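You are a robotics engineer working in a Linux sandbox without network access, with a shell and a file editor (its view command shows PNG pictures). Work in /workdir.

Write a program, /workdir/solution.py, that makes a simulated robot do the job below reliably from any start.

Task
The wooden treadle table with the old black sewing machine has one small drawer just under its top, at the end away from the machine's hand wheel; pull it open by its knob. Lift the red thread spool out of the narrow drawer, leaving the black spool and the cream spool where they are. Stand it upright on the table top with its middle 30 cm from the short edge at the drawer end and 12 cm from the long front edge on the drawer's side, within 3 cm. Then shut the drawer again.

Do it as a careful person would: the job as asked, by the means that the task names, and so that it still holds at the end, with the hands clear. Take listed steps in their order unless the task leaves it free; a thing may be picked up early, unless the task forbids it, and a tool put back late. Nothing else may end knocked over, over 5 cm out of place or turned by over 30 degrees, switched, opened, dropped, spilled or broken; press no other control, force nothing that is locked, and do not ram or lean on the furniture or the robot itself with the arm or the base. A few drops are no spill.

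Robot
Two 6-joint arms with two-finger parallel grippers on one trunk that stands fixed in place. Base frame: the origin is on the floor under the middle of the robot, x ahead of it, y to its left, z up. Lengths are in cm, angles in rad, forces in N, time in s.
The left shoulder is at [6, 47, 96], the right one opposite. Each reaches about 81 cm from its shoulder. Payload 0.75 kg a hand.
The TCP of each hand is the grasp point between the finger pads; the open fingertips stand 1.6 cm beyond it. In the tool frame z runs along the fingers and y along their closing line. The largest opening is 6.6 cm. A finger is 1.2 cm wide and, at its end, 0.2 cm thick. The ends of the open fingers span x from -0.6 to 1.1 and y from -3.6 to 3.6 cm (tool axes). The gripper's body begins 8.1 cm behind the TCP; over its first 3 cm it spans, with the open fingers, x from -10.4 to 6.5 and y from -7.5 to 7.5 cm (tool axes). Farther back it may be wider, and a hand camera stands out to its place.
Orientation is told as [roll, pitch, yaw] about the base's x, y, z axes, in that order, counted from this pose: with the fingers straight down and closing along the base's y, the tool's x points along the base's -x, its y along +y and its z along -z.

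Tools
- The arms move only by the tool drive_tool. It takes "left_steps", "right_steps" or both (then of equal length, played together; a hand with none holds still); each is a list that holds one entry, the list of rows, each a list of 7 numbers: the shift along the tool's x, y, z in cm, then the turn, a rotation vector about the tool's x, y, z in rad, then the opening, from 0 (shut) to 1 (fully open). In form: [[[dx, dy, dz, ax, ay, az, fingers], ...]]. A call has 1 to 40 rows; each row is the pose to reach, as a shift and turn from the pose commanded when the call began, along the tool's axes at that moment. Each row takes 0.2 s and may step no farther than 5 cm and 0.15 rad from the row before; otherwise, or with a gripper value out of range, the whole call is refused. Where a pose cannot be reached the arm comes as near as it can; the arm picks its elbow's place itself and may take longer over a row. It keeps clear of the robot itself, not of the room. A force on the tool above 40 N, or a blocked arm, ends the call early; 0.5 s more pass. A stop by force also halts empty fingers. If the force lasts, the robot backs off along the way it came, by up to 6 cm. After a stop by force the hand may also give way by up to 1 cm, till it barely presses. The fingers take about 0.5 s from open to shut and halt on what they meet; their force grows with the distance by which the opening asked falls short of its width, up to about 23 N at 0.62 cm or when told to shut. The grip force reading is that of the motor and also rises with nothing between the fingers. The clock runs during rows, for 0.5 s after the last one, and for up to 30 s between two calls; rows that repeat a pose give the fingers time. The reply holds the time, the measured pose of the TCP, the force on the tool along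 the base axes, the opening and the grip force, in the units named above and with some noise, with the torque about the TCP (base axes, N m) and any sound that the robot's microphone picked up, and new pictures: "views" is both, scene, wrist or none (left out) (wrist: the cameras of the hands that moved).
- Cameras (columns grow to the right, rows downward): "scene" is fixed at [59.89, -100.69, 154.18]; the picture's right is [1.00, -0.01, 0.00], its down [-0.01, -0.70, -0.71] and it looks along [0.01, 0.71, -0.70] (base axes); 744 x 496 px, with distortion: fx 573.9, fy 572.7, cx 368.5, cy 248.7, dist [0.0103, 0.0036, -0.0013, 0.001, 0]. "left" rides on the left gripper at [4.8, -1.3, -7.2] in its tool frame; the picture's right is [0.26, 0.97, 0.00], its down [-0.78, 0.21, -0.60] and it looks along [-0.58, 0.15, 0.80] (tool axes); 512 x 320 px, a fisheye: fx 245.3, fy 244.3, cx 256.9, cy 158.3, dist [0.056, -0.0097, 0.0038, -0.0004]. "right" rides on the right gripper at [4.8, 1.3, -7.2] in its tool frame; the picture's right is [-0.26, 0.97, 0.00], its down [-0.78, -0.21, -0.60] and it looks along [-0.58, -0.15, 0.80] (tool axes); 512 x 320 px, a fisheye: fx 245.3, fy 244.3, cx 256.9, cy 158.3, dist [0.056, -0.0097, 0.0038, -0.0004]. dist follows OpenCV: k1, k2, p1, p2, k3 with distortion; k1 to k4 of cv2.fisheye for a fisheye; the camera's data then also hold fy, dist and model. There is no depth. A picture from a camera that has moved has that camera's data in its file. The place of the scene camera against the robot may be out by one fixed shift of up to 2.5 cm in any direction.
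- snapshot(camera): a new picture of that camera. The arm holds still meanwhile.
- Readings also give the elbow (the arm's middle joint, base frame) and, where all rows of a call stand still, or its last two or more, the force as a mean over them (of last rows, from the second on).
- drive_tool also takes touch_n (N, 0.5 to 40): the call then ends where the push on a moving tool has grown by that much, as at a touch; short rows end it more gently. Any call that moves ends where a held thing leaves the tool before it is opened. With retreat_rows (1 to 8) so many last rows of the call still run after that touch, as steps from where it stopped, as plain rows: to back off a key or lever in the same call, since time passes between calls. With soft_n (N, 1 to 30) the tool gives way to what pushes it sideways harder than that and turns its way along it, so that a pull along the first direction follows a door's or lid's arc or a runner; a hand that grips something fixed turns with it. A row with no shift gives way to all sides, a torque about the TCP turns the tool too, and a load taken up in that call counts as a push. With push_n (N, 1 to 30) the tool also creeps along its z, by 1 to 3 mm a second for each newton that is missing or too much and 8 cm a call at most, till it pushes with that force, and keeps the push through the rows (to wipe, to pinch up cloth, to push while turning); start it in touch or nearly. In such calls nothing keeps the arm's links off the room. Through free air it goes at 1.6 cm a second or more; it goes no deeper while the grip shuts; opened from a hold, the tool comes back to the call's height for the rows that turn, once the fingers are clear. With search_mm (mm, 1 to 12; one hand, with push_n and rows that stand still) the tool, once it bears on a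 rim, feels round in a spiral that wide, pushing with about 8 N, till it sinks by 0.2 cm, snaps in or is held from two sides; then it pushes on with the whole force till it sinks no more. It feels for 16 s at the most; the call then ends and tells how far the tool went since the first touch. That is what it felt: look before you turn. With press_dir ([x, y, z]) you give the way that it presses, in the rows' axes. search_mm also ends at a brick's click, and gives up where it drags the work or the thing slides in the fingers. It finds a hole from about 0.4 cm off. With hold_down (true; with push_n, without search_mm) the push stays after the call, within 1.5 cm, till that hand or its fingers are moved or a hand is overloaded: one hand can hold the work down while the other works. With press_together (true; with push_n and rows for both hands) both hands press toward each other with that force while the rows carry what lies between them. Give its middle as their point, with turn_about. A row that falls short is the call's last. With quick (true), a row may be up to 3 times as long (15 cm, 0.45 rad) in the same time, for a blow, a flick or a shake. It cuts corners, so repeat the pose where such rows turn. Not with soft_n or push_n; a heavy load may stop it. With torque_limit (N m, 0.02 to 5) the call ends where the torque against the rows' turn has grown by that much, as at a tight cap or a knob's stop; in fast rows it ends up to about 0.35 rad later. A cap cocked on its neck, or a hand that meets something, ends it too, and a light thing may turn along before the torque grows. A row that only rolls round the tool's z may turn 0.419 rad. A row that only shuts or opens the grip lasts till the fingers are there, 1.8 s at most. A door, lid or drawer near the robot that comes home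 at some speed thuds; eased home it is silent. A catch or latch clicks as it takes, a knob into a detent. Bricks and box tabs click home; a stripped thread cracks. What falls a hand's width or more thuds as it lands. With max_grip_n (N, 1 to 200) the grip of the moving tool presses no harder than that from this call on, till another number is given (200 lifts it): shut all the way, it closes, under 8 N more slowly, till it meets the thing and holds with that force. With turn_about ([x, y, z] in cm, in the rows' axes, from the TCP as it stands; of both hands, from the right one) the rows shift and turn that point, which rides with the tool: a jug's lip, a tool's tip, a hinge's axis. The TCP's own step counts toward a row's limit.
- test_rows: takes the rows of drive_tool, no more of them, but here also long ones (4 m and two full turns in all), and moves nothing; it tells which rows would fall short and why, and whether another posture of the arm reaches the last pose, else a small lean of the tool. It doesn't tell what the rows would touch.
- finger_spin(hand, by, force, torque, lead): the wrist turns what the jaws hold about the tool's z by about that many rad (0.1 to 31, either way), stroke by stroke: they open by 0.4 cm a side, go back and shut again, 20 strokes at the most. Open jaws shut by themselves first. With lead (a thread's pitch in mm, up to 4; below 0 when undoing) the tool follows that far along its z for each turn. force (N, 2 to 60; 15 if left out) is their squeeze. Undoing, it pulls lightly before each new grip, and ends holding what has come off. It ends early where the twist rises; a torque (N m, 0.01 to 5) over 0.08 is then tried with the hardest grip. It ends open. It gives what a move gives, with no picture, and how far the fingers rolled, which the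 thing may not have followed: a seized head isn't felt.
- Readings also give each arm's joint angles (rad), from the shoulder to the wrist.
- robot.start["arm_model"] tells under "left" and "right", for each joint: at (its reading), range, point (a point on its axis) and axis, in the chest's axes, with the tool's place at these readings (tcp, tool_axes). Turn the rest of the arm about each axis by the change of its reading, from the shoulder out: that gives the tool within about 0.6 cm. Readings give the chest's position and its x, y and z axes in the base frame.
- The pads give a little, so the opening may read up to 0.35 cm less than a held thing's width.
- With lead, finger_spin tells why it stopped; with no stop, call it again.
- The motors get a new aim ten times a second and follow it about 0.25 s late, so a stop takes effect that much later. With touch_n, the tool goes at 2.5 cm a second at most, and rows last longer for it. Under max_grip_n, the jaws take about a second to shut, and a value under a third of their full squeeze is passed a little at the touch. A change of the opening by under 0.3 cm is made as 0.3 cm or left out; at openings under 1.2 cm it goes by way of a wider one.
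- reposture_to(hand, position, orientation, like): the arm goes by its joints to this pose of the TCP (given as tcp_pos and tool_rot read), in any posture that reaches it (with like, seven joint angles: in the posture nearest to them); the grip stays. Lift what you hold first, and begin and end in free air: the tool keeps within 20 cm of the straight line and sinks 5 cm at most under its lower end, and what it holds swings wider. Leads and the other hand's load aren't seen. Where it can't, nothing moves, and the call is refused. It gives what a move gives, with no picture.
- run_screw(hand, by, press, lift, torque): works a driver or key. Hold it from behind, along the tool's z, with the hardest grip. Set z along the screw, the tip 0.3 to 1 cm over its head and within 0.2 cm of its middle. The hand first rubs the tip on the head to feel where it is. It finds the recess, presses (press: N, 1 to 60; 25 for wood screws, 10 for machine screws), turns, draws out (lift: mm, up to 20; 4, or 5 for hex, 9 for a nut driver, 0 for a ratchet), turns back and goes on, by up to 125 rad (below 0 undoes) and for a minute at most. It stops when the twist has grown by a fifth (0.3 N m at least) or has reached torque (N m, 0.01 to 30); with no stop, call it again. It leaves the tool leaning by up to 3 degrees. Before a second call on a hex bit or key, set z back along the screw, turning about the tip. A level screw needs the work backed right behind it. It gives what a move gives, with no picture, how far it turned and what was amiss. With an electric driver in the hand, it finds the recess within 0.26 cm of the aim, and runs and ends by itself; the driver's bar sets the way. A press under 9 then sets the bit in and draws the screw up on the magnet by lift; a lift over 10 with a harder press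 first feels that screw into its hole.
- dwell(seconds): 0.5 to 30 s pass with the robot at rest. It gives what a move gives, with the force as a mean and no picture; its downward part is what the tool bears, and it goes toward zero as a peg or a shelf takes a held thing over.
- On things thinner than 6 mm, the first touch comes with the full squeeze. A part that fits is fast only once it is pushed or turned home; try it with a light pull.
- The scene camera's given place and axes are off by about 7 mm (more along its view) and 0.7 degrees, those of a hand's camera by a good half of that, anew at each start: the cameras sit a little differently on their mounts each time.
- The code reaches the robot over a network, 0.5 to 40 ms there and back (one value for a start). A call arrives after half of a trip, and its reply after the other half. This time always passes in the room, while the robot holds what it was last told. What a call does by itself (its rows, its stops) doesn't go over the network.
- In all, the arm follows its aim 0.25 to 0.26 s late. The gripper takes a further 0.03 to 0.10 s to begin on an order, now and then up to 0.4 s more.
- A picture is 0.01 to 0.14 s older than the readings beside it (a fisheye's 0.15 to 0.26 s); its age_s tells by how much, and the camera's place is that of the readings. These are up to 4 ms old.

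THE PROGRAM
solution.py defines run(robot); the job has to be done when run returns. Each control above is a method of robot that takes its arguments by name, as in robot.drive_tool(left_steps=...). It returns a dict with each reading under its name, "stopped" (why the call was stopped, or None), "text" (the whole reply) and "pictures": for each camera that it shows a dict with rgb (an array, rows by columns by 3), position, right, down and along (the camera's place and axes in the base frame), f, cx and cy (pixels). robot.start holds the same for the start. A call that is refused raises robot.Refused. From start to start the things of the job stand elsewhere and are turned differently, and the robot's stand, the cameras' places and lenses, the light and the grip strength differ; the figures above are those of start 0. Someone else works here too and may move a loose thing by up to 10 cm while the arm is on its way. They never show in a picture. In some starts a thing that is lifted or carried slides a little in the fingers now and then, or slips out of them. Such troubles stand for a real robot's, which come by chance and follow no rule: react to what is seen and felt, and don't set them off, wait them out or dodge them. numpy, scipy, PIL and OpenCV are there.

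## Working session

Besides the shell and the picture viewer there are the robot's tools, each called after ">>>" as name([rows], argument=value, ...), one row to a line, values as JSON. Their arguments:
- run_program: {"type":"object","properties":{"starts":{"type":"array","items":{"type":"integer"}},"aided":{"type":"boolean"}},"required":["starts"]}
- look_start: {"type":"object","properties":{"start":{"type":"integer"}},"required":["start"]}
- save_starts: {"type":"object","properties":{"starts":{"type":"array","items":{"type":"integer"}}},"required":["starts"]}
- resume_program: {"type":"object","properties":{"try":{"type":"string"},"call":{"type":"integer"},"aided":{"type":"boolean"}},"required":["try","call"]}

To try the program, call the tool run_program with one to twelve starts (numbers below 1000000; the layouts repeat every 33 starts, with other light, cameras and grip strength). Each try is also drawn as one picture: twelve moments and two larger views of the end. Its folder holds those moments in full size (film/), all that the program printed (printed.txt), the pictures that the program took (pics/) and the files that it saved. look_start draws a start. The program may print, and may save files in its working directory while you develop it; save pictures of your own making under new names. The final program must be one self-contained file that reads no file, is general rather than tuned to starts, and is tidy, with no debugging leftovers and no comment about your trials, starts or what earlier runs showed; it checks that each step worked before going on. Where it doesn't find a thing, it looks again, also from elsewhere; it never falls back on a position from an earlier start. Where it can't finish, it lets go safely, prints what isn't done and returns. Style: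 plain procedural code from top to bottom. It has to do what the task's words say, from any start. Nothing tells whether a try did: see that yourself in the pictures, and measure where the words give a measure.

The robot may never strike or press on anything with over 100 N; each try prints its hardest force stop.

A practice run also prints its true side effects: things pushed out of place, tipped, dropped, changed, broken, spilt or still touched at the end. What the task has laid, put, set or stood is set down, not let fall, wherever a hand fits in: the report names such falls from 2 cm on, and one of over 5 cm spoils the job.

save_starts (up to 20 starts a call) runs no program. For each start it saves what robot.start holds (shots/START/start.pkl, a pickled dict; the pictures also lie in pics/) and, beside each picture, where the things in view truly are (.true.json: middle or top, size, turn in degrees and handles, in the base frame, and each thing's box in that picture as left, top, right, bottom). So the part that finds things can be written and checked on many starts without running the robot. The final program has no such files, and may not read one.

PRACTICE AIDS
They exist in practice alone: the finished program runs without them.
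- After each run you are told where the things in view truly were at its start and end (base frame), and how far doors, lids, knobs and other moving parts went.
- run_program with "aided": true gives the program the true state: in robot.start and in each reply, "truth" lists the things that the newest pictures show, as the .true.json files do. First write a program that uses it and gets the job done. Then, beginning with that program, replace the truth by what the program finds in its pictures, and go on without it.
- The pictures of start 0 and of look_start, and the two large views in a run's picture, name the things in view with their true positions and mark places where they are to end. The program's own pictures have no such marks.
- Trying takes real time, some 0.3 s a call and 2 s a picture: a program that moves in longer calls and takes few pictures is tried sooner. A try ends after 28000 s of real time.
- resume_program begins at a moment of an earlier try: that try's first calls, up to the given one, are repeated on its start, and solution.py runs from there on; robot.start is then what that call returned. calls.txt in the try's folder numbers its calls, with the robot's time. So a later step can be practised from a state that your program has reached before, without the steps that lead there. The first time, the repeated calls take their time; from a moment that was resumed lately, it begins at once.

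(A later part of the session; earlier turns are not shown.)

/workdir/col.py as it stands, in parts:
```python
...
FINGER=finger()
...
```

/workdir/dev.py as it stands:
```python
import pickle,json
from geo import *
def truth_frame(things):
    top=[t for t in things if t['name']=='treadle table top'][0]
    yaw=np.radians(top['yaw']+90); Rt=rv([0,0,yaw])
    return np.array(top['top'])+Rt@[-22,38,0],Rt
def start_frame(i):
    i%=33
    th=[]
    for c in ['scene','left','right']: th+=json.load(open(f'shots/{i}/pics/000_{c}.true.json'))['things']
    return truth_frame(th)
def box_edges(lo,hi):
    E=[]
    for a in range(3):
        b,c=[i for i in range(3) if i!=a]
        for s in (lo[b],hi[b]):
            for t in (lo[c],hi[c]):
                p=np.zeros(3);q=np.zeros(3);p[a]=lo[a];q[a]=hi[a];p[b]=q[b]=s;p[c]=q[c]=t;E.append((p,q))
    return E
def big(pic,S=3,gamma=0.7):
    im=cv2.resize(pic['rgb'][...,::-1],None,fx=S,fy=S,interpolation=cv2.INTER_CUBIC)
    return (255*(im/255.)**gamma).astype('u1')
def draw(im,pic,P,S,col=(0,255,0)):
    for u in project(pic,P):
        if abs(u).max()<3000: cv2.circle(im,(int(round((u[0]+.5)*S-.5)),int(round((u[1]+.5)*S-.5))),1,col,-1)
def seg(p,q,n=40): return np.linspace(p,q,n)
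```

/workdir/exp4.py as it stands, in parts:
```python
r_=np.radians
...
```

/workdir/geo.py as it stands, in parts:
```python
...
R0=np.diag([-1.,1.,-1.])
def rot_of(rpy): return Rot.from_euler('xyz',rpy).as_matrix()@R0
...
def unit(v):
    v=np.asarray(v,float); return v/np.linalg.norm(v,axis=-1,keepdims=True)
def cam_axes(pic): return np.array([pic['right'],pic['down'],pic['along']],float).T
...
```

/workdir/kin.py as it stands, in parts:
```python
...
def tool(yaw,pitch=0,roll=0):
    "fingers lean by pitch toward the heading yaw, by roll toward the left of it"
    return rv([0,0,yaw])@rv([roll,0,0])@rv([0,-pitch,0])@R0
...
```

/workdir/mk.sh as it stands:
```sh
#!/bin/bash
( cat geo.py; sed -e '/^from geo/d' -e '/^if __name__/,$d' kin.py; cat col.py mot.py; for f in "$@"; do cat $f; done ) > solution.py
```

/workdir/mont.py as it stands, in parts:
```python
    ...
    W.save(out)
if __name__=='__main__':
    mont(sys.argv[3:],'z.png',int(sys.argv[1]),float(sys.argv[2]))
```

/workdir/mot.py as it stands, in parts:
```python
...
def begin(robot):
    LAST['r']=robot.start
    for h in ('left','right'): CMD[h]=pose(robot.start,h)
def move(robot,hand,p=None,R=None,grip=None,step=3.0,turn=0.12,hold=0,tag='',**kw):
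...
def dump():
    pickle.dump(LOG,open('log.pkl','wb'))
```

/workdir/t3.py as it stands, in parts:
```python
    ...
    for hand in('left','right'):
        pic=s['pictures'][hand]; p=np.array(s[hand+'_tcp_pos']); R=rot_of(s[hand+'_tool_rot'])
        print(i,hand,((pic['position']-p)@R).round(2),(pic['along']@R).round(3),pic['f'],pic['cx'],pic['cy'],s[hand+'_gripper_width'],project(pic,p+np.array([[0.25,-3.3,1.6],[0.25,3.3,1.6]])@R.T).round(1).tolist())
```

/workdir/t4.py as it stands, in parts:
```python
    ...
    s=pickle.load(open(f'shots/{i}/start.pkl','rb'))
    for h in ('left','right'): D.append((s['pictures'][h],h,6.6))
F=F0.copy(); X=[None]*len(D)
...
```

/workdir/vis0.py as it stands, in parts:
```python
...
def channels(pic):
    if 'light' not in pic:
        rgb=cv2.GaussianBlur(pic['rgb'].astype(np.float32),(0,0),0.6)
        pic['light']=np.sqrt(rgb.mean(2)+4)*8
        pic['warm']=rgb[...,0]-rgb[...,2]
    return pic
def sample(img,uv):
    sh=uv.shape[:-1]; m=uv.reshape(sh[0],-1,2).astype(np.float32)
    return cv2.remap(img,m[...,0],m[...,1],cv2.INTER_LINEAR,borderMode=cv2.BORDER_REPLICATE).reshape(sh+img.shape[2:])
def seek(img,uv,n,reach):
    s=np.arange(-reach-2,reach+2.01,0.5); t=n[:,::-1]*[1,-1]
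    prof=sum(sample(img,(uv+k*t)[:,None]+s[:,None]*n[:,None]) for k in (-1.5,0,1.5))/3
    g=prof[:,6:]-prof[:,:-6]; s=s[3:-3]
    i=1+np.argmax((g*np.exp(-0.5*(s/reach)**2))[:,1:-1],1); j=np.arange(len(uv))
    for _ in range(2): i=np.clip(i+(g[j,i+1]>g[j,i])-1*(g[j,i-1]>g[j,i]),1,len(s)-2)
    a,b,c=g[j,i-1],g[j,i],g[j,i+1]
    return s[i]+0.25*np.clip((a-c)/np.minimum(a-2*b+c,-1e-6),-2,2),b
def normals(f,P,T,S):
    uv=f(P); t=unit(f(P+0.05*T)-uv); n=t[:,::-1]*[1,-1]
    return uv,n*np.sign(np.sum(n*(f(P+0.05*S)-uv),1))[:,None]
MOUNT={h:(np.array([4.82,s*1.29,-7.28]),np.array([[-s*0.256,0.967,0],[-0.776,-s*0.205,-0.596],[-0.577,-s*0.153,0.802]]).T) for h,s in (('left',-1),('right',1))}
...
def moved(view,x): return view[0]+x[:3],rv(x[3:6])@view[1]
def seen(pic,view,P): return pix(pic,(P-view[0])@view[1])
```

View /workdir/z.png

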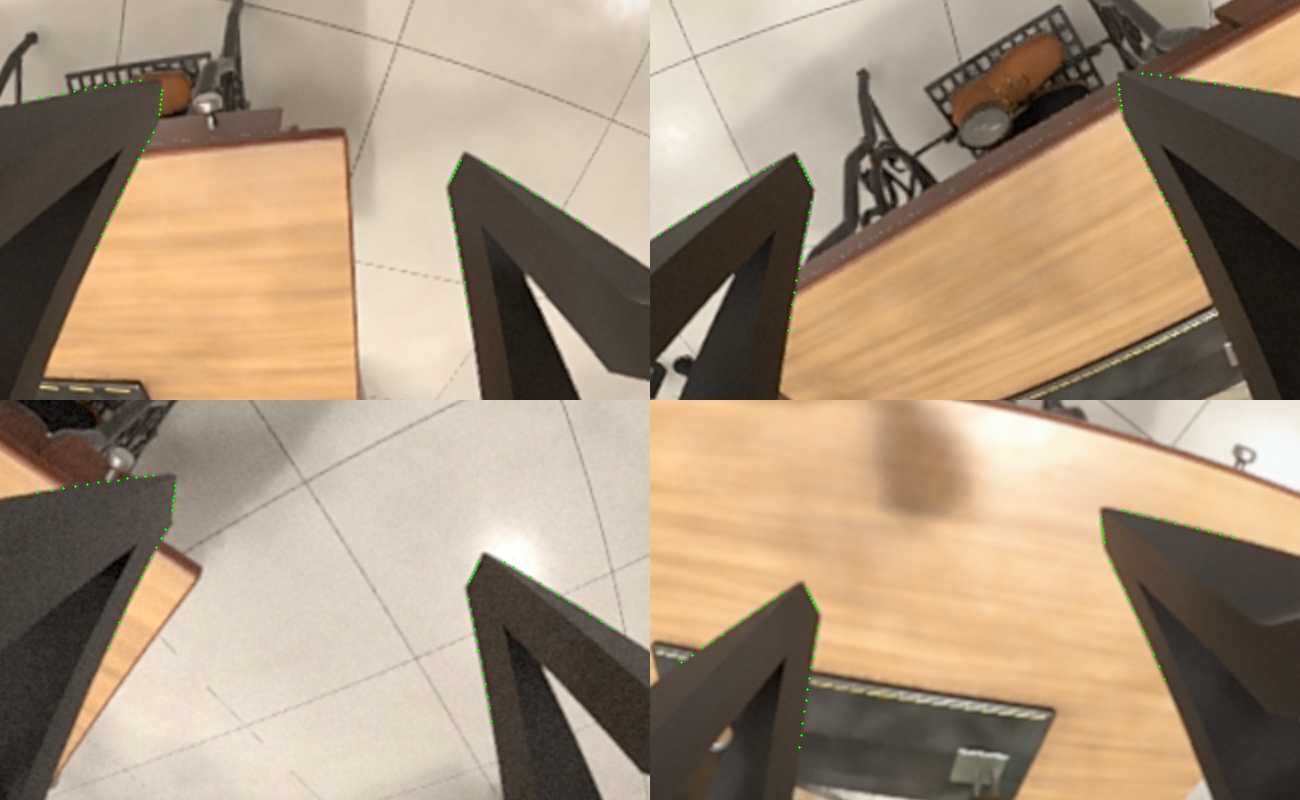

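```bash
cd /workdir; cat > t5.py <<'E'
from vis0 import *
import glob,sys
exec(open('col.py').read())
D0=dict(a=0.6,a2=0.3,th=1.8,lo=0.1,uf=1.9,t=1.0,hw=5.8,wb=-10.3,wt=-2.2,ow=5.1,wh=-4.0,wo=-9.8,vc=-11.4,iw=4.55,kf=-0.5,kb=0.5,kr=1.0)
def model(D,d,eye):
    E=[] # P,T,S,channel,name
    def add(p,q,n,S,ch,name):
        for P in np.linspace(p,q,n): E.append((P,unit(np.subtract(q,p)),S,ch,name))
    a=D['a']; vc=D['vc']; uf=D['uf']-d; ub=uf+D['t']
    add((a,-1.5,0),(a,-25,0),24,(1,0,0),0,'fe'); add((a,-27,0),(a,-74,0),16,(1,0,0),0,'fe')
    add((1.5,-a,0),(42,-a,0),28,(0,-1,0),0,'le'); add((44-a,-1.5,0),(44-a,-20,0),10,(-1,0,0),0,'be'); add((2,a-76,0),(42,a-76,0),12,(0,1,0),0,'re')
    if eye[0]<0: add((D['lo'],-1,-D['th']),(D['lo'],-4.5,-D['th']),6,(0,0,-1),1,'lo')
    if eye[0]<0 and d>8: add((D['lo'],-7,-D['th']),(D['lo'],-16,-D['th']),8,(0,0,-1),1,'lo')
    def outline(lo,hi,ns,ch,sign,name):
        c=(np.array(lo)+hi)/2; B=np.array([lo,hi])
        for ax in range(3):
            if not ns[ax]: continue
            b,cc=[i for i in range(3) if i!=ax]
            for i in (0,1):
                for j in (0,1):
                    v1=(eye[b]-B[i,b])*(2*i-1)>0; v2=(eye[cc]-B[j,cc])*(2*j-1)>0
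                    if v1!=v2:
                        p=np.zeros(3);p[b]=B[i,b];p[cc]=B[j,cc];q=p.copy();p[ax]=lo[ax]+.5;q[ax]=hi[ax]-.5
                        S=np.zeros(3);S[b]=1-2*i;S[cc]=1-2*j
                        add(p,q,ns[ax],S*sign,ch,name)
    outline((uf,vc-D['hw'],D['wb']),(ub,vc+D['hw'],D['wt']),(0,14,8),1,-1,'panel')
    if d>3: outline((ub,vc-D['ow'],D['wo']),(2.5,vc+D['ow'],D['wh']),(int(d),0,0),0,1,'box')
    return [np.array([e[i] for e in E]) for i in range(5)]
def hidden(eye,P,lo,hi):
    v=P-eye; v[abs(v)<1e-9]=1e-9
    a=(np.array(lo)-eye)/v; b=(np.array(hi)-eye)/v
    t0=np.minimum(a,b).max(1); t1=np.maximum(a,b).min(1)
    return (t0<t1)&(t1>0)&(t0<1-0.5/np.linalg.norm(v,axis=1))
def fmask(pic,hand,w):
    m=np.zeros(pic['rgb'].shape[:2],np.uint8)
    for s in (-1,1):
        uv=seen(pic,MOUNT[hand],(FINGER+[0,w/2,0])*[1,s,1]); cv2.fillConvexPoly(m,cv2.convexHull(uv.astype(np.int32)),1)
    m[pic['rgb'].max(2)<3]=1
    return cv2.dilate(m,np.ones((21,21),np.uint8))
def fit(pic,view,d,D,reaches,x=None):
    channels(pic); x=np.zeros(6) if x is None else x
    eye=moved(view,x)[0]
    P,T,S,C,N=model(D,d,eye); vc=D['vc']; uf=D['uf']-d
    ok=~hidden(eye,P,(0.3,-76,-1.8),(43.7,-.3,-0.1))&~hidden(eye,P,(uf+.15,vc-D['hw']+.15,D['wb']+.15),(uf+D['t']-.15,vc+D['hw']-.15,D['wt']-.15))
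    ok&=~hidden(eye,P,(uf+D['t']+.1,vc-D['ow']+.15,D['wo']+.15),(30-d,vc+D['ow']-.15,D['wh']-.15))
    for reach in reaches:
        uv,n=normals(lambda Q:seen(pic,moved(view,x),Q),P,T,S)
        k=ok&(uv[:,0]>8)&(uv[:,0]<504)&(uv[:,1]>4)&(uv[:,1]<316); k&=sample(pic['mask'].astype('f4'),uv)<.1
        if k.sum()<10: return None
        o=np.zeros(len(P));g=o.copy()
        for c,ch in enumerate(('warm','light')):
            m=k&(C==c)
            if m.any(): o[m],g[m]=seek(pic[ch],uv[m],n[m],reach)
        tg=uv+o[:,None]*n; wt=np.clip(g/20,0,1)*(g>6)*k
        f=lambda x:np.r_[wt*np.sum((seen(pic,moved(view,x),P)-tg)*n,1)/max(1,reach/5),x[:3]/1.0,x[3:]/0.05]
        s=least_squares(f,x,loss='cauchy'); x=s.x
    return dict(x=x,tg=tg,n=n,wt=wt,eye=eye,r=s.fun[:-6],P=P,N=N)
def load(pats):
    out=[]
    for f in sum((sorted(glob.glob(p)) for p in pats),[]):
        st=int(f.split('start')[1].split('/')[0]); O,Rt=start_frame(st)
        for tag,hand,p,R,r in pickle.load(open(f,'rb')):
            if hand not in r.get('pictures',{}): continue
            pic=r['pictures'][hand]; dr=[t for t in r['truth'] if 'drawer' in t['name']]
            if not dr or tag in('pull','at','shut'): continue
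            pic['mask']=fmask(pic,hand,r[hand+'_gripper_width'])
            out.append(dict(pic=pic,view=((pic['position']-O)@Rt,Rt.T@cam_axes(pic)),d=dr[0]['now'],name=f[5:-8]+' '+tag,hand=hand,r=r,st=st,sp=[(np.array(t['centre'])-O)@Rt for t in r['truth'] if 'spool' in t['name']]))
    return out
def show(V,R,idx,D):
    t=[]
    for i in idx:
        v=V[i];r=R[i];im=big(v['pic'],2)
        uv=seen(v['pic'],moved(v['view'],r['x']),model(D,v['d'],r['eye'])[0])
        for u,w,e in zip(uv,r['wt'],r['r']):
            if w>0: cv2.circle(im,(int(u[0]*2+1),int(u[1]*2+1)),2,(0,255,0) if abs(e)<1.2 else (0,0,255),-1)
        a=np.linspace(0,6.28,20)
        for s in v['sp']:
            for u in seen(v['pic'],moved(v['view'],r['x']),s+np.c_[1.5*np.cos(a),1.5*np.sin(a),2.5+0*a]): cv2.circle(im,(int(u[0]*2+1),int(u[1]*2+1)),1,(255,0,0),-1)
        cv2.putText(im,v['name'],(10,630),0,.6,(255,255,0)); t.append(cv2.resize(im,(680,425),interpolation=cv2.INTER_AREA))
    cv2.imwrite('z.png',np.vstack([np.hstack(t[i:i+3]) for i in range(0,len(t),3)]))
if __name__=='__main__':
    V=load(['runs/003*/log.pkl','runs/005*/log.pkl','runs/006*/log.pkl']); D=dict(D0)
    R=[fit(v['pic'],v['view'],v['d'],D,(24,16,10,6,4)) for v in V]
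    V,R=zip(*[(v,r) for v,r in zip(V,R) if r]); print(len(V))
    keys=['a','th','lo','uf','t','hw','wb','wt','ow','wh','wo','vc']
    for it in range(4):
        z0=np.array([D[k] for k in keys]); J=[]
        for v,r in zip(V,R):
            P=model(D,v['d'],r['eye'])[0]; J.append((P,[(model({**D,k:D[k]+1e-4},v['d'],r['eye'])[0]-P)/1e-4 for k in keys]))
        nk=len(keys)
        def g(z):
            xs=z[nk:].reshape(-1,6)
            return np.concatenate([np.r_[r['wt']*np.sum((seen(v['pic'],moved(v['view'],x),P+np.tensordot(z[:nk],dP,1))-r['tg'])*r['n'],1),x[:3]/1.,x[3:]/.05] for v,r,x,(P,dP) in zip(V,R,xs,J)]+[z[:nk]/1.0])
        ns=np.cumsum([0]+[len(r['wt'])+6 for r in R]); sp=np.zeros((ns[-1]+nk,nk+6*len(V)),bool); sp[:,:nk]=1
        for i in range(len(V)): sp[ns[i]:ns[i+1],nk+6*i:nk+6+6*i]=1
        s=least_squares(g,np.r_[np.zeros(nk),np.ravel([r['x'] for r in R])],jac_sparsity=sp,loss='cauchy',x_scale='jac',max_nfev=25)
        D.update(zip(keys,(z0+s.x[:nk]).tolist())); print({k:round(D[k],2) for k in keys},round(s.cost))
        R=[fit(v['pic'],v['view'],v['d'],D,(8,5,3),x) for v,x in zip(V,s.x[nk:].reshape(-1,6))]
    pickle.dump((D,V,R),open('ba.pkl','wb'))
    show(V,R,[1,5,9,14,22,33,44,52,len(V)-10,len(V)-8,len(V)-4,len(V)-2],D)
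E
time python3 t5.py
```

```text
68
{'a': 0.63, 'th': 1.75, 'lo': 0.36, 'uf': 1.87, 't': 1.04, 'hw': 5.8, 'wb': -10.27, 'wt': -2.22, 'ow': 5.08, 'wh': -4.02, 'wo': -9.81, 'vc': -11.39} 575
{'a': 0.66, 'th': 1.75, 'lo': 0.4, 'uf': 1.85, 't': 1.06, 'hw': 5.76, 'wb': -10.25, 'wt': -2.23, 'ow': 5.08, 'wh': -4.03, 'wo': -9.82, 'vc': -11.38} 438
{'a': 0.68, 'th': 1.75, 'lo': 0.42, 'uf': 1.84, 't': 1.09, 'hw': 5.73, 'wb': -10.24, 'wt': -2.26, 'ow': 5.07, 'wh': -4.03, 'wo': -9.82, 'vc': -11.38} 430
{'a': 0.69, 'th': 1.75, 'lo': 0.44, 'uf': 1.83, 't': 1.11, 'hw': 5.71, 'wb': -10.22, 'wt': -2.29, 'ow': 5.07, 'wh': -4.03, 'wo': -9.82, 'vc': -11.38} 430
real	0m23.520s
user	0m32.404s
sys	0m0.643s
```

View /workdir/z.png

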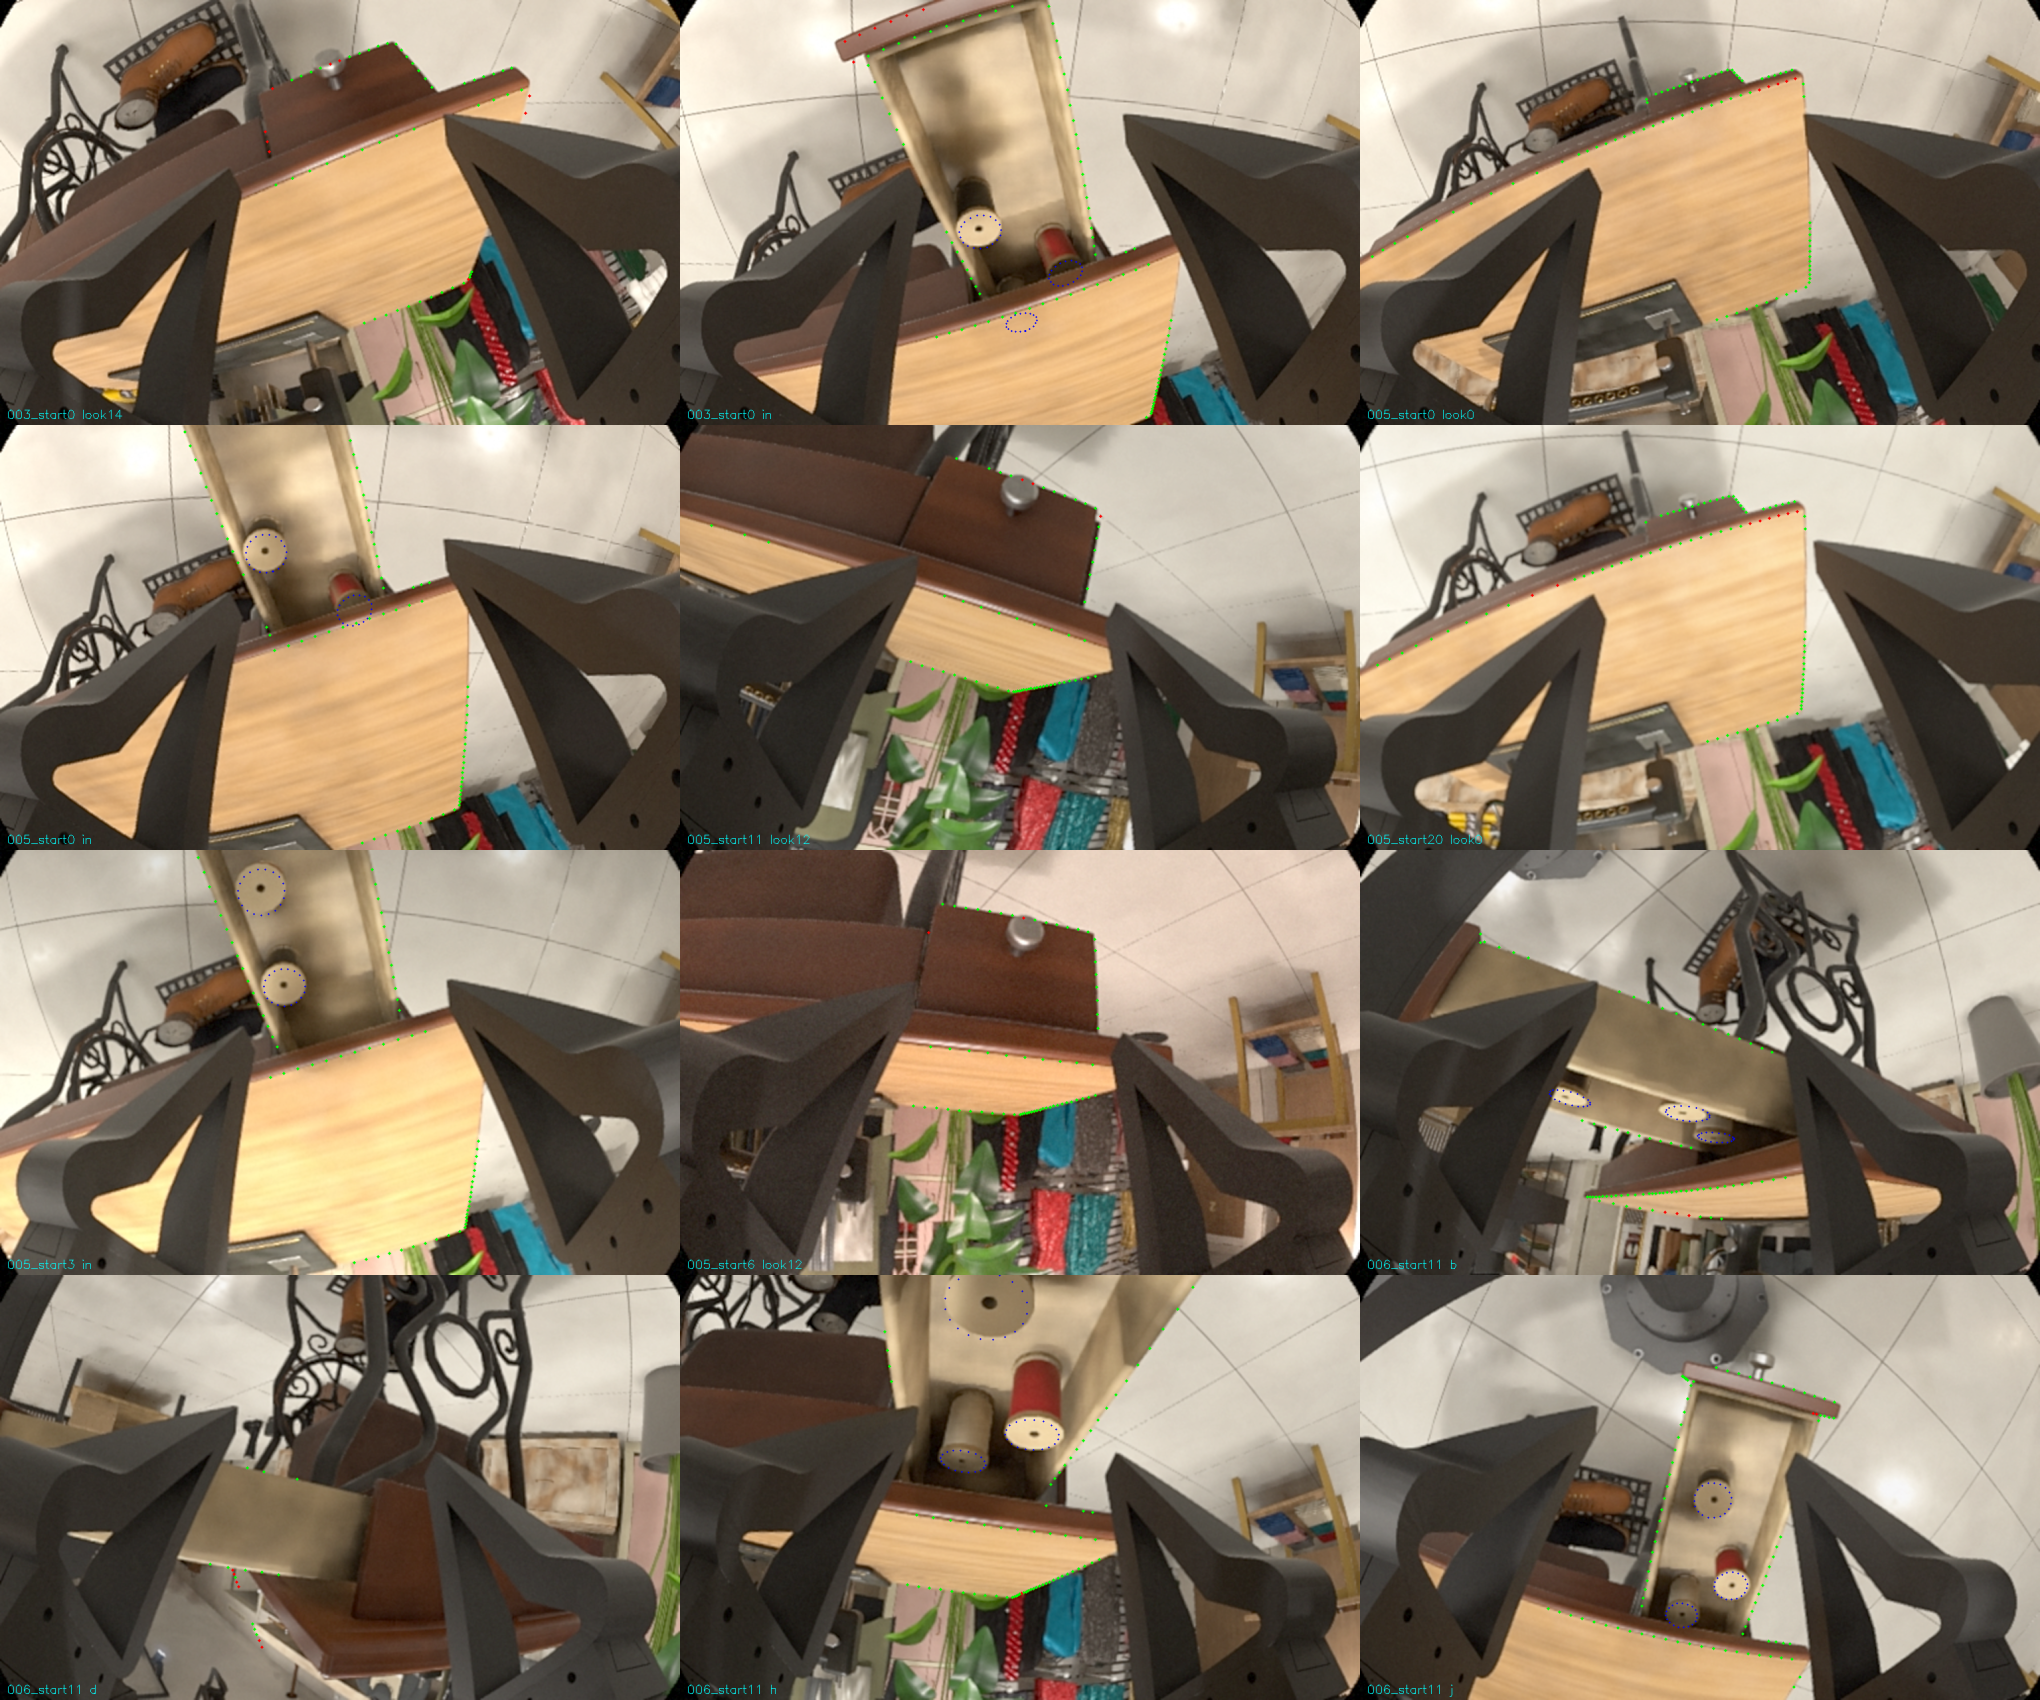

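```bash
cd /workdir; cat > t6.py <<'E'
from t5 import *
import re
src=open('t4.py').read().split('D=[]')[0].replace('def fit(','def ffit('); exec(src)
F=np.array([-0.155,0.779,-0.013,-0.353,0.095,0.217,0.38,0.281])
D,V,R=pickle.load(open('ba.pkl','rb'))
for st in (1,3,6,11,20):
    vs=[(v,r) for v,r in zip(V,R) if v['st']==st]; hand=vs[0][0]['hand']
    xs=np.array([ffit(v['pic'],hand,v['r'][hand+'_gripper_width'],F)[0] for v,r in vs]); xm=np.median(xs,0)
    print(st,hand,'mount',xm[:3].round(2),np.degrees(xm[3:]).round(1),'sd',xs[:,:3].std(0).round(2))
    mp,mA=moved(MOUNT[hand],xm); O,Rt=start_frame(st)
    for v,r in vs:
        e,A=moved(v['view'],r['x']); Rtrue=A@mA.T; ptrue=e-Rtrue@mp
        p=(np.array(v['r'][hand+'_tcp_pos'])-O)@Rt; Rr=Rt.T@rot_of(v['r'][hand+'_tool_rot'])
        print('  %-20s'%v['name'],p.round(0),'dp',(ptrue-p).round(2),'rot',np.degrees(Rot.from_matrix(Rtrue@Rr.T).as_rotvec()).round(1),'n',int((abs(r['r'])<1.2)[r['wt']>0].sum()))
E
python3 t6.py
```

```text
1 right mount [-0.28 -0.25  0.13] [0.2 0.1 0. ] sd [0.01 0.15 0.24]
  005_start1 look0     [ -8. -14.  22.] dp [-0.33 -1.49  0.33] rot [-3.2  1.   0.2] n 76
  005_start1 look12    [ -6. -12.   3.] dp [ 0.1  -0.74  1.26] rot [-2.1  1.3  0.8] n 39
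  005_start1 look4     [ -2. -12.  -4.] dp [-0.77  0.45 -4.01] rot [ -3.4 -43.5   0.3] n 32
  005_start1 in        [-14. -12.   4.] dp [-1.34 -0.28 -0.72] rot [-3.2  3.1  2.1] n 76
  005_start1 in        [ -9. -12.   3.] dp [-1.56 -0.09  0.86] rot [-2.5 -2.2  2.2] n 58
  005_start1 in        [ -8. -13.  11.] dp [-0.38 -0.26 -1.57] rot [-2.3 -0.7  1.7] n 58
3 right mount [ 0.28 -0.1  -0.02] [ 0.1  0.  -0.1] sd [0.04 0.15 0.22]
  005_start3 look0     [ -8. -14.  22.] dp [-0.85 -0.38  0.43] rot [-2.1 -1.  -0.8] n 80
  005_start3 look12    [ -6. -12.   3.] dp [0.31 0.46 0.88] rot [ 0.5 -0.5  1.9] n 39
  005_start3 look4     [ -2. -12.  -4.] dp [ 1.73  1.92 -0.78] rot [-0.7  0.   1.5] n 21
  005_start3 in        [-13. -12.   4.] dp [-1.48  0.67 -0.49] rot [-1.7  1.   1.8] n 89
  005_start3 in        [ -8. -11.   3.] dp [-0.45  0.44  0.24] rot [-1.1 -1.9  1.2] n 55
  005_start3 in        [ -7. -12.  12.] dp [-0.38  0.51 -1.24] rot [-0.8 -2.5  0.6] n 68
6 left mount [0.3  0.08 0.2 ] [-0.   0.1 -0. ] sd [0.1 0.1 0.2]
  005_start6 look0     [ -8. -14.  22.] dp [-0.46  0.64  0.46] rot [-0.2  0.5  3. ] n 91
  005_start6 look12    [ -8. -13.   2.] dp [-0.06  0.08  0.6 ] rot [-3.4 -0.   2.6] n 62
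  005_start6 look4     [ -3. -12.  -4.] dp [1.43 0.97 0.73] rot [-3.6 10.2  1.2] n 24
  005_start6 in        [-14. -11.   6.] dp [-0.86  0.05 -0.28] rot [-0.   1.   4.1] n 103
  005_start6 in        [ -9. -11.   5.] dp [-1.1   0.02  0.5 ] rot [-0.9 -1.   3.4] n 74
  005_start6 in        [ -8. -11.  11.] dp [-0.45  0.03 -0.52] rot [-0.1 -0.6  4.1] n 84
11 left mount [ 0.42  0.12 -0.32] [-0.1  0.2  0.1] sd [0.21 0.16 0.43]
  005_start11 look0    [ -8. -14.  22.] dp [-0.64  0.66  0.29] rot [-0.2  1.   0.2] n 87
  005_start11 look12   [ -7. -11.   3.] dp [ 0.08 -0.1   0.24] rot [0.3 0.9 1.6] n 62
  005_start11 look4    [ -3. -11.  -4.] dp [-0.21  0.28  0.66] rot [1.2 0.8 0.8] n 57
  005_start11 in       [-15. -11.   4.] dp [-0.92  0.23 -0.31] rot [ 0.3  1.5 -0.8] n 109
  005_start11 in       [ -9. -11.   4.] dp [-0.91  0.17  0.67] rot [-0.3 -0.8 -0.8] n 73
  005_start11 in       [ -8. -11.  12.] dp [-0.36  0.38  0.1 ] rot [-1.1  0.3 -0.9] n 79
  006_start11 a        [-8.  2. 10.] dp [-0.32 -0.15  0.29] rot [-0.5  0.9  0.7] n 80
  006_start11 b        [-8.  3. -3.] dp [-0.53 -0.05  0.97] rot [-0.  -0.8  0.9] n 73
  006_start11 c        [-6.  4. -9.] dp [ 2.83 -0.34  0.37] rot [-1.2 -0.2 -0.5] n 21
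  006_start11 d        [-3.  4. -9.] dp [ 3.07 -0.22  0.17] rot [-1.3 -0.6 -1.5] n 12
  006_start11 e        [-17.   2. -11.] dp [ 0.49 -0.05  0.18] rot [-1.2 -1.  -0.7] n 30
  006_start11 f        [-15.   1.   7.] dp [-0.31  0.18 -0.45] rot [-1.9  0.2 -1.1] n 87
  006_start11 g        [-12. -12.   4.] dp [-0.38  0.51  0.24] rot [ 0.   1.1 -0.3] n 79
  006_start11 h        [ -9. -11.   1.] dp [-0.95  0.17  0.7 ] rot [-0.2  0.7 -0.5] n 70
  006_start11 i        [-16. -11.   5.] dp [0.53 0.01 0.74] rot [-0.3  2.1 -0.6] n 94
  006_start11 j        [-16. -15.  11.] dp [0.02 0.41 0.04] rot [-0.2  1.5 -0.7] n 87
  006_start11 k        [-12. -21.   8.] dp [-0.33  0.44  0.44] rot [-0.3  2.  -1.4] n 116
20 right mount [-0.21 -0.38  0.15] [ 0.2 -0.1  0.1] sd [0.21 0.12 0.69]
  005_start20 look0    [ -9. -14.  22.] dp [-0.93  0.49  0.01] rot [-0.4 -1.7  1.6] n 80
  005_start20 look12   [ -8. -10.   2.] dp [-0.55  0.7   0.53] rot [1.7 1.9 0.7] n 50
  005_start20 look4    [ -3. -11.  -4.] dp [-0.35  0.77  0.69] rot [1.8 6.5 2.5] n 42
  005_start20 in       [-15. -12.   5.] dp [-1.1   0.59 -0.48] rot [-0.6 -1.4  2.3] n 97
  005_start20 in       [ -9. -11.   3.] dp [-0.74  0.33  0.36] rot [ 0.4 -3.4  1.4] n 86
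  005_start20 in       [ -9. -12.  10.] dp [-0.33  0.3  -0.74] rot [ 0.5 -2.7  0.6] n 92
```

```bash
cd /workdir; cat > exp5.py <<'E'
r_=np.radians
def test(robot,hand,poses):
    p0,Ra=CMD[hand]
    rows=[[*map(float,Ra.T@(p-p0)),*map(float,Rot.from_matrix(Ra.T@R).as_rotvec()),0.3] for p,R in poses]
    return robot.test_rows(**{hand+'_steps':[rows]})
def run(robot):
    begin(robot); out=[]
    move(robot,'left',[32,40,106],R0)
    hand='right'
    for k,(yaw,pitch,roll,z) in enumerate(((0,0,0,68.4),(0,0,0,73),(0,20,0,68.4),(20,20,30,68.4),(90,0,0,73),(0,0,0,64),(0,30,0,68.4))):
        R=tool(r_(yaw),r_(pitch),r_(roll)); y=-7
        move(robot,hand,[38,y,90],R)
        xs=np.arange(34,18,-0.5)
        t=test(robot,hand,[(np.array([x,y,z]),R) for x in xs])
        if k==0: print({a:b for a,b in t.items() if a!='text'})
        print(yaw,pitch,roll,z,t['text'][:420])
        out.append(t)
E
./mk.sh exp5.py
```

```text
(no output)
```

>>> run_program(starts=[0], aided=true)

```text
start 0: the program ran to its end; ended at 17 s after 15 calls; force stops 0; side effects: none; picture: runs/007_start0/film.png
truly, at the start (base frame, cm): treadle table drawer middle [59.1, 5.8, 68.4], slid to 0.0 (shut 0.0, open 22.5); treadle table top top [75.5, -16.5, 76.0], turned -70.0 degrees
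truly, at the end (base frame, cm): treadle table drawer middle [59.1, 5.8, 68.4], slid to 0.0 (shut 0.0, open 22.5); treadle table top top [75.5, -16.5, 76.0], turned -70.0 degrees
truly, parts that move: treadle table drawer slides from 0 (shut) to 225 (open) mm: 0 at the start, 0 to 0 on the way, 0 at the end
{'stopped': None, 'right hand would fall short': "row 22, 23, 24, 25, 26, 27, 28, 29, 30, 31, 32 (row 22: the arm would meet the robot's body; short by 0.3 cm and 0.0 rad; no clear posture reaches the last pose from here)", 'truth': [{'name': 'treadle table drawer', 'centre': [59.1, 5.8, 68.4], 'handles': [[45.7, 0.9, 68.4]], 'moves': 'slides', 'axis': [-0.94, -0.34, 0.0], 'now': 0.0, 'shut_open': [0.0, 22.5]}, {'name': 'treadle table top', 'top': [75.5, -16.5, 76.0], 'size': [70.0, 38.0], 'yaw': -70.0}], 'pictures': {}}
0 0 0 68.4 right hand would fall short: row 22, 23, 24, 25, 26, 27, 28, 29, 30, 31, 32 (row 22: the arm would meet the robot's body; short by 0.3 cm and 0.0 rad; no clear posture reaches the last pose from here)
0 0 0 73 right hand would fall short: row 22, 23, 24, 25, 26, 27, 28, 29, 30, 31, 32 (row 22: the arm would meet the robot's body; short by 0.4 cm and 0.0 rad; no clear posture reaches the last pose from here)
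0 20 0 68.4 right hand would fall short: row 18, 19, 20, 21, 22, 23, 24, 25, 26, 27, 28, 29, 30, 31, 32 (row 18: the arm would meet the robot's body; short by 0.7 cm and 0.0 rad; no clear posture reaches the last pose from here)
20 20 30 68.4 right hand would fall short: row 23, 24, 25, 26, 27, 28, 29, 30, 31, 32 (row 23: the arm would meet the robot's body; short by 0.4 cm and 0.0 rad; no clear posture reaches the last pose from here)
90 0 0 73 right hand would fall short: row 20, 21, 22, 23, 24, 25, 26, 27, 28, 29, 30, 31, 32 (row 20: the arm would meet the robot's body; short by 0.5 cm and 0.0 rad; no clear posture reaches the last pose from here)
0 0 0 64 right hand would fall short: row 29, 30, 31, 32 (row 29: the arm would meet the robot's body; short by 0.4 cm and 0.0 rad; no clear posture reaches the last pose from here; it does with the tool turned by [-0.192, 0.192, 0.0] rad about the base axes)
0 30 0 68.4 right hand would fall short: row 11, 12, 13, 14, 15, 16, 17, 18, 19, 20, 21, 22, 23, 24, 25, 26, 27, 28, 29, 30, 31, 32 (row 11: the arm would meet the robot's body; short by 0.6 cm and 0.0 rad; no clear posture reaches the last pose from here)
```

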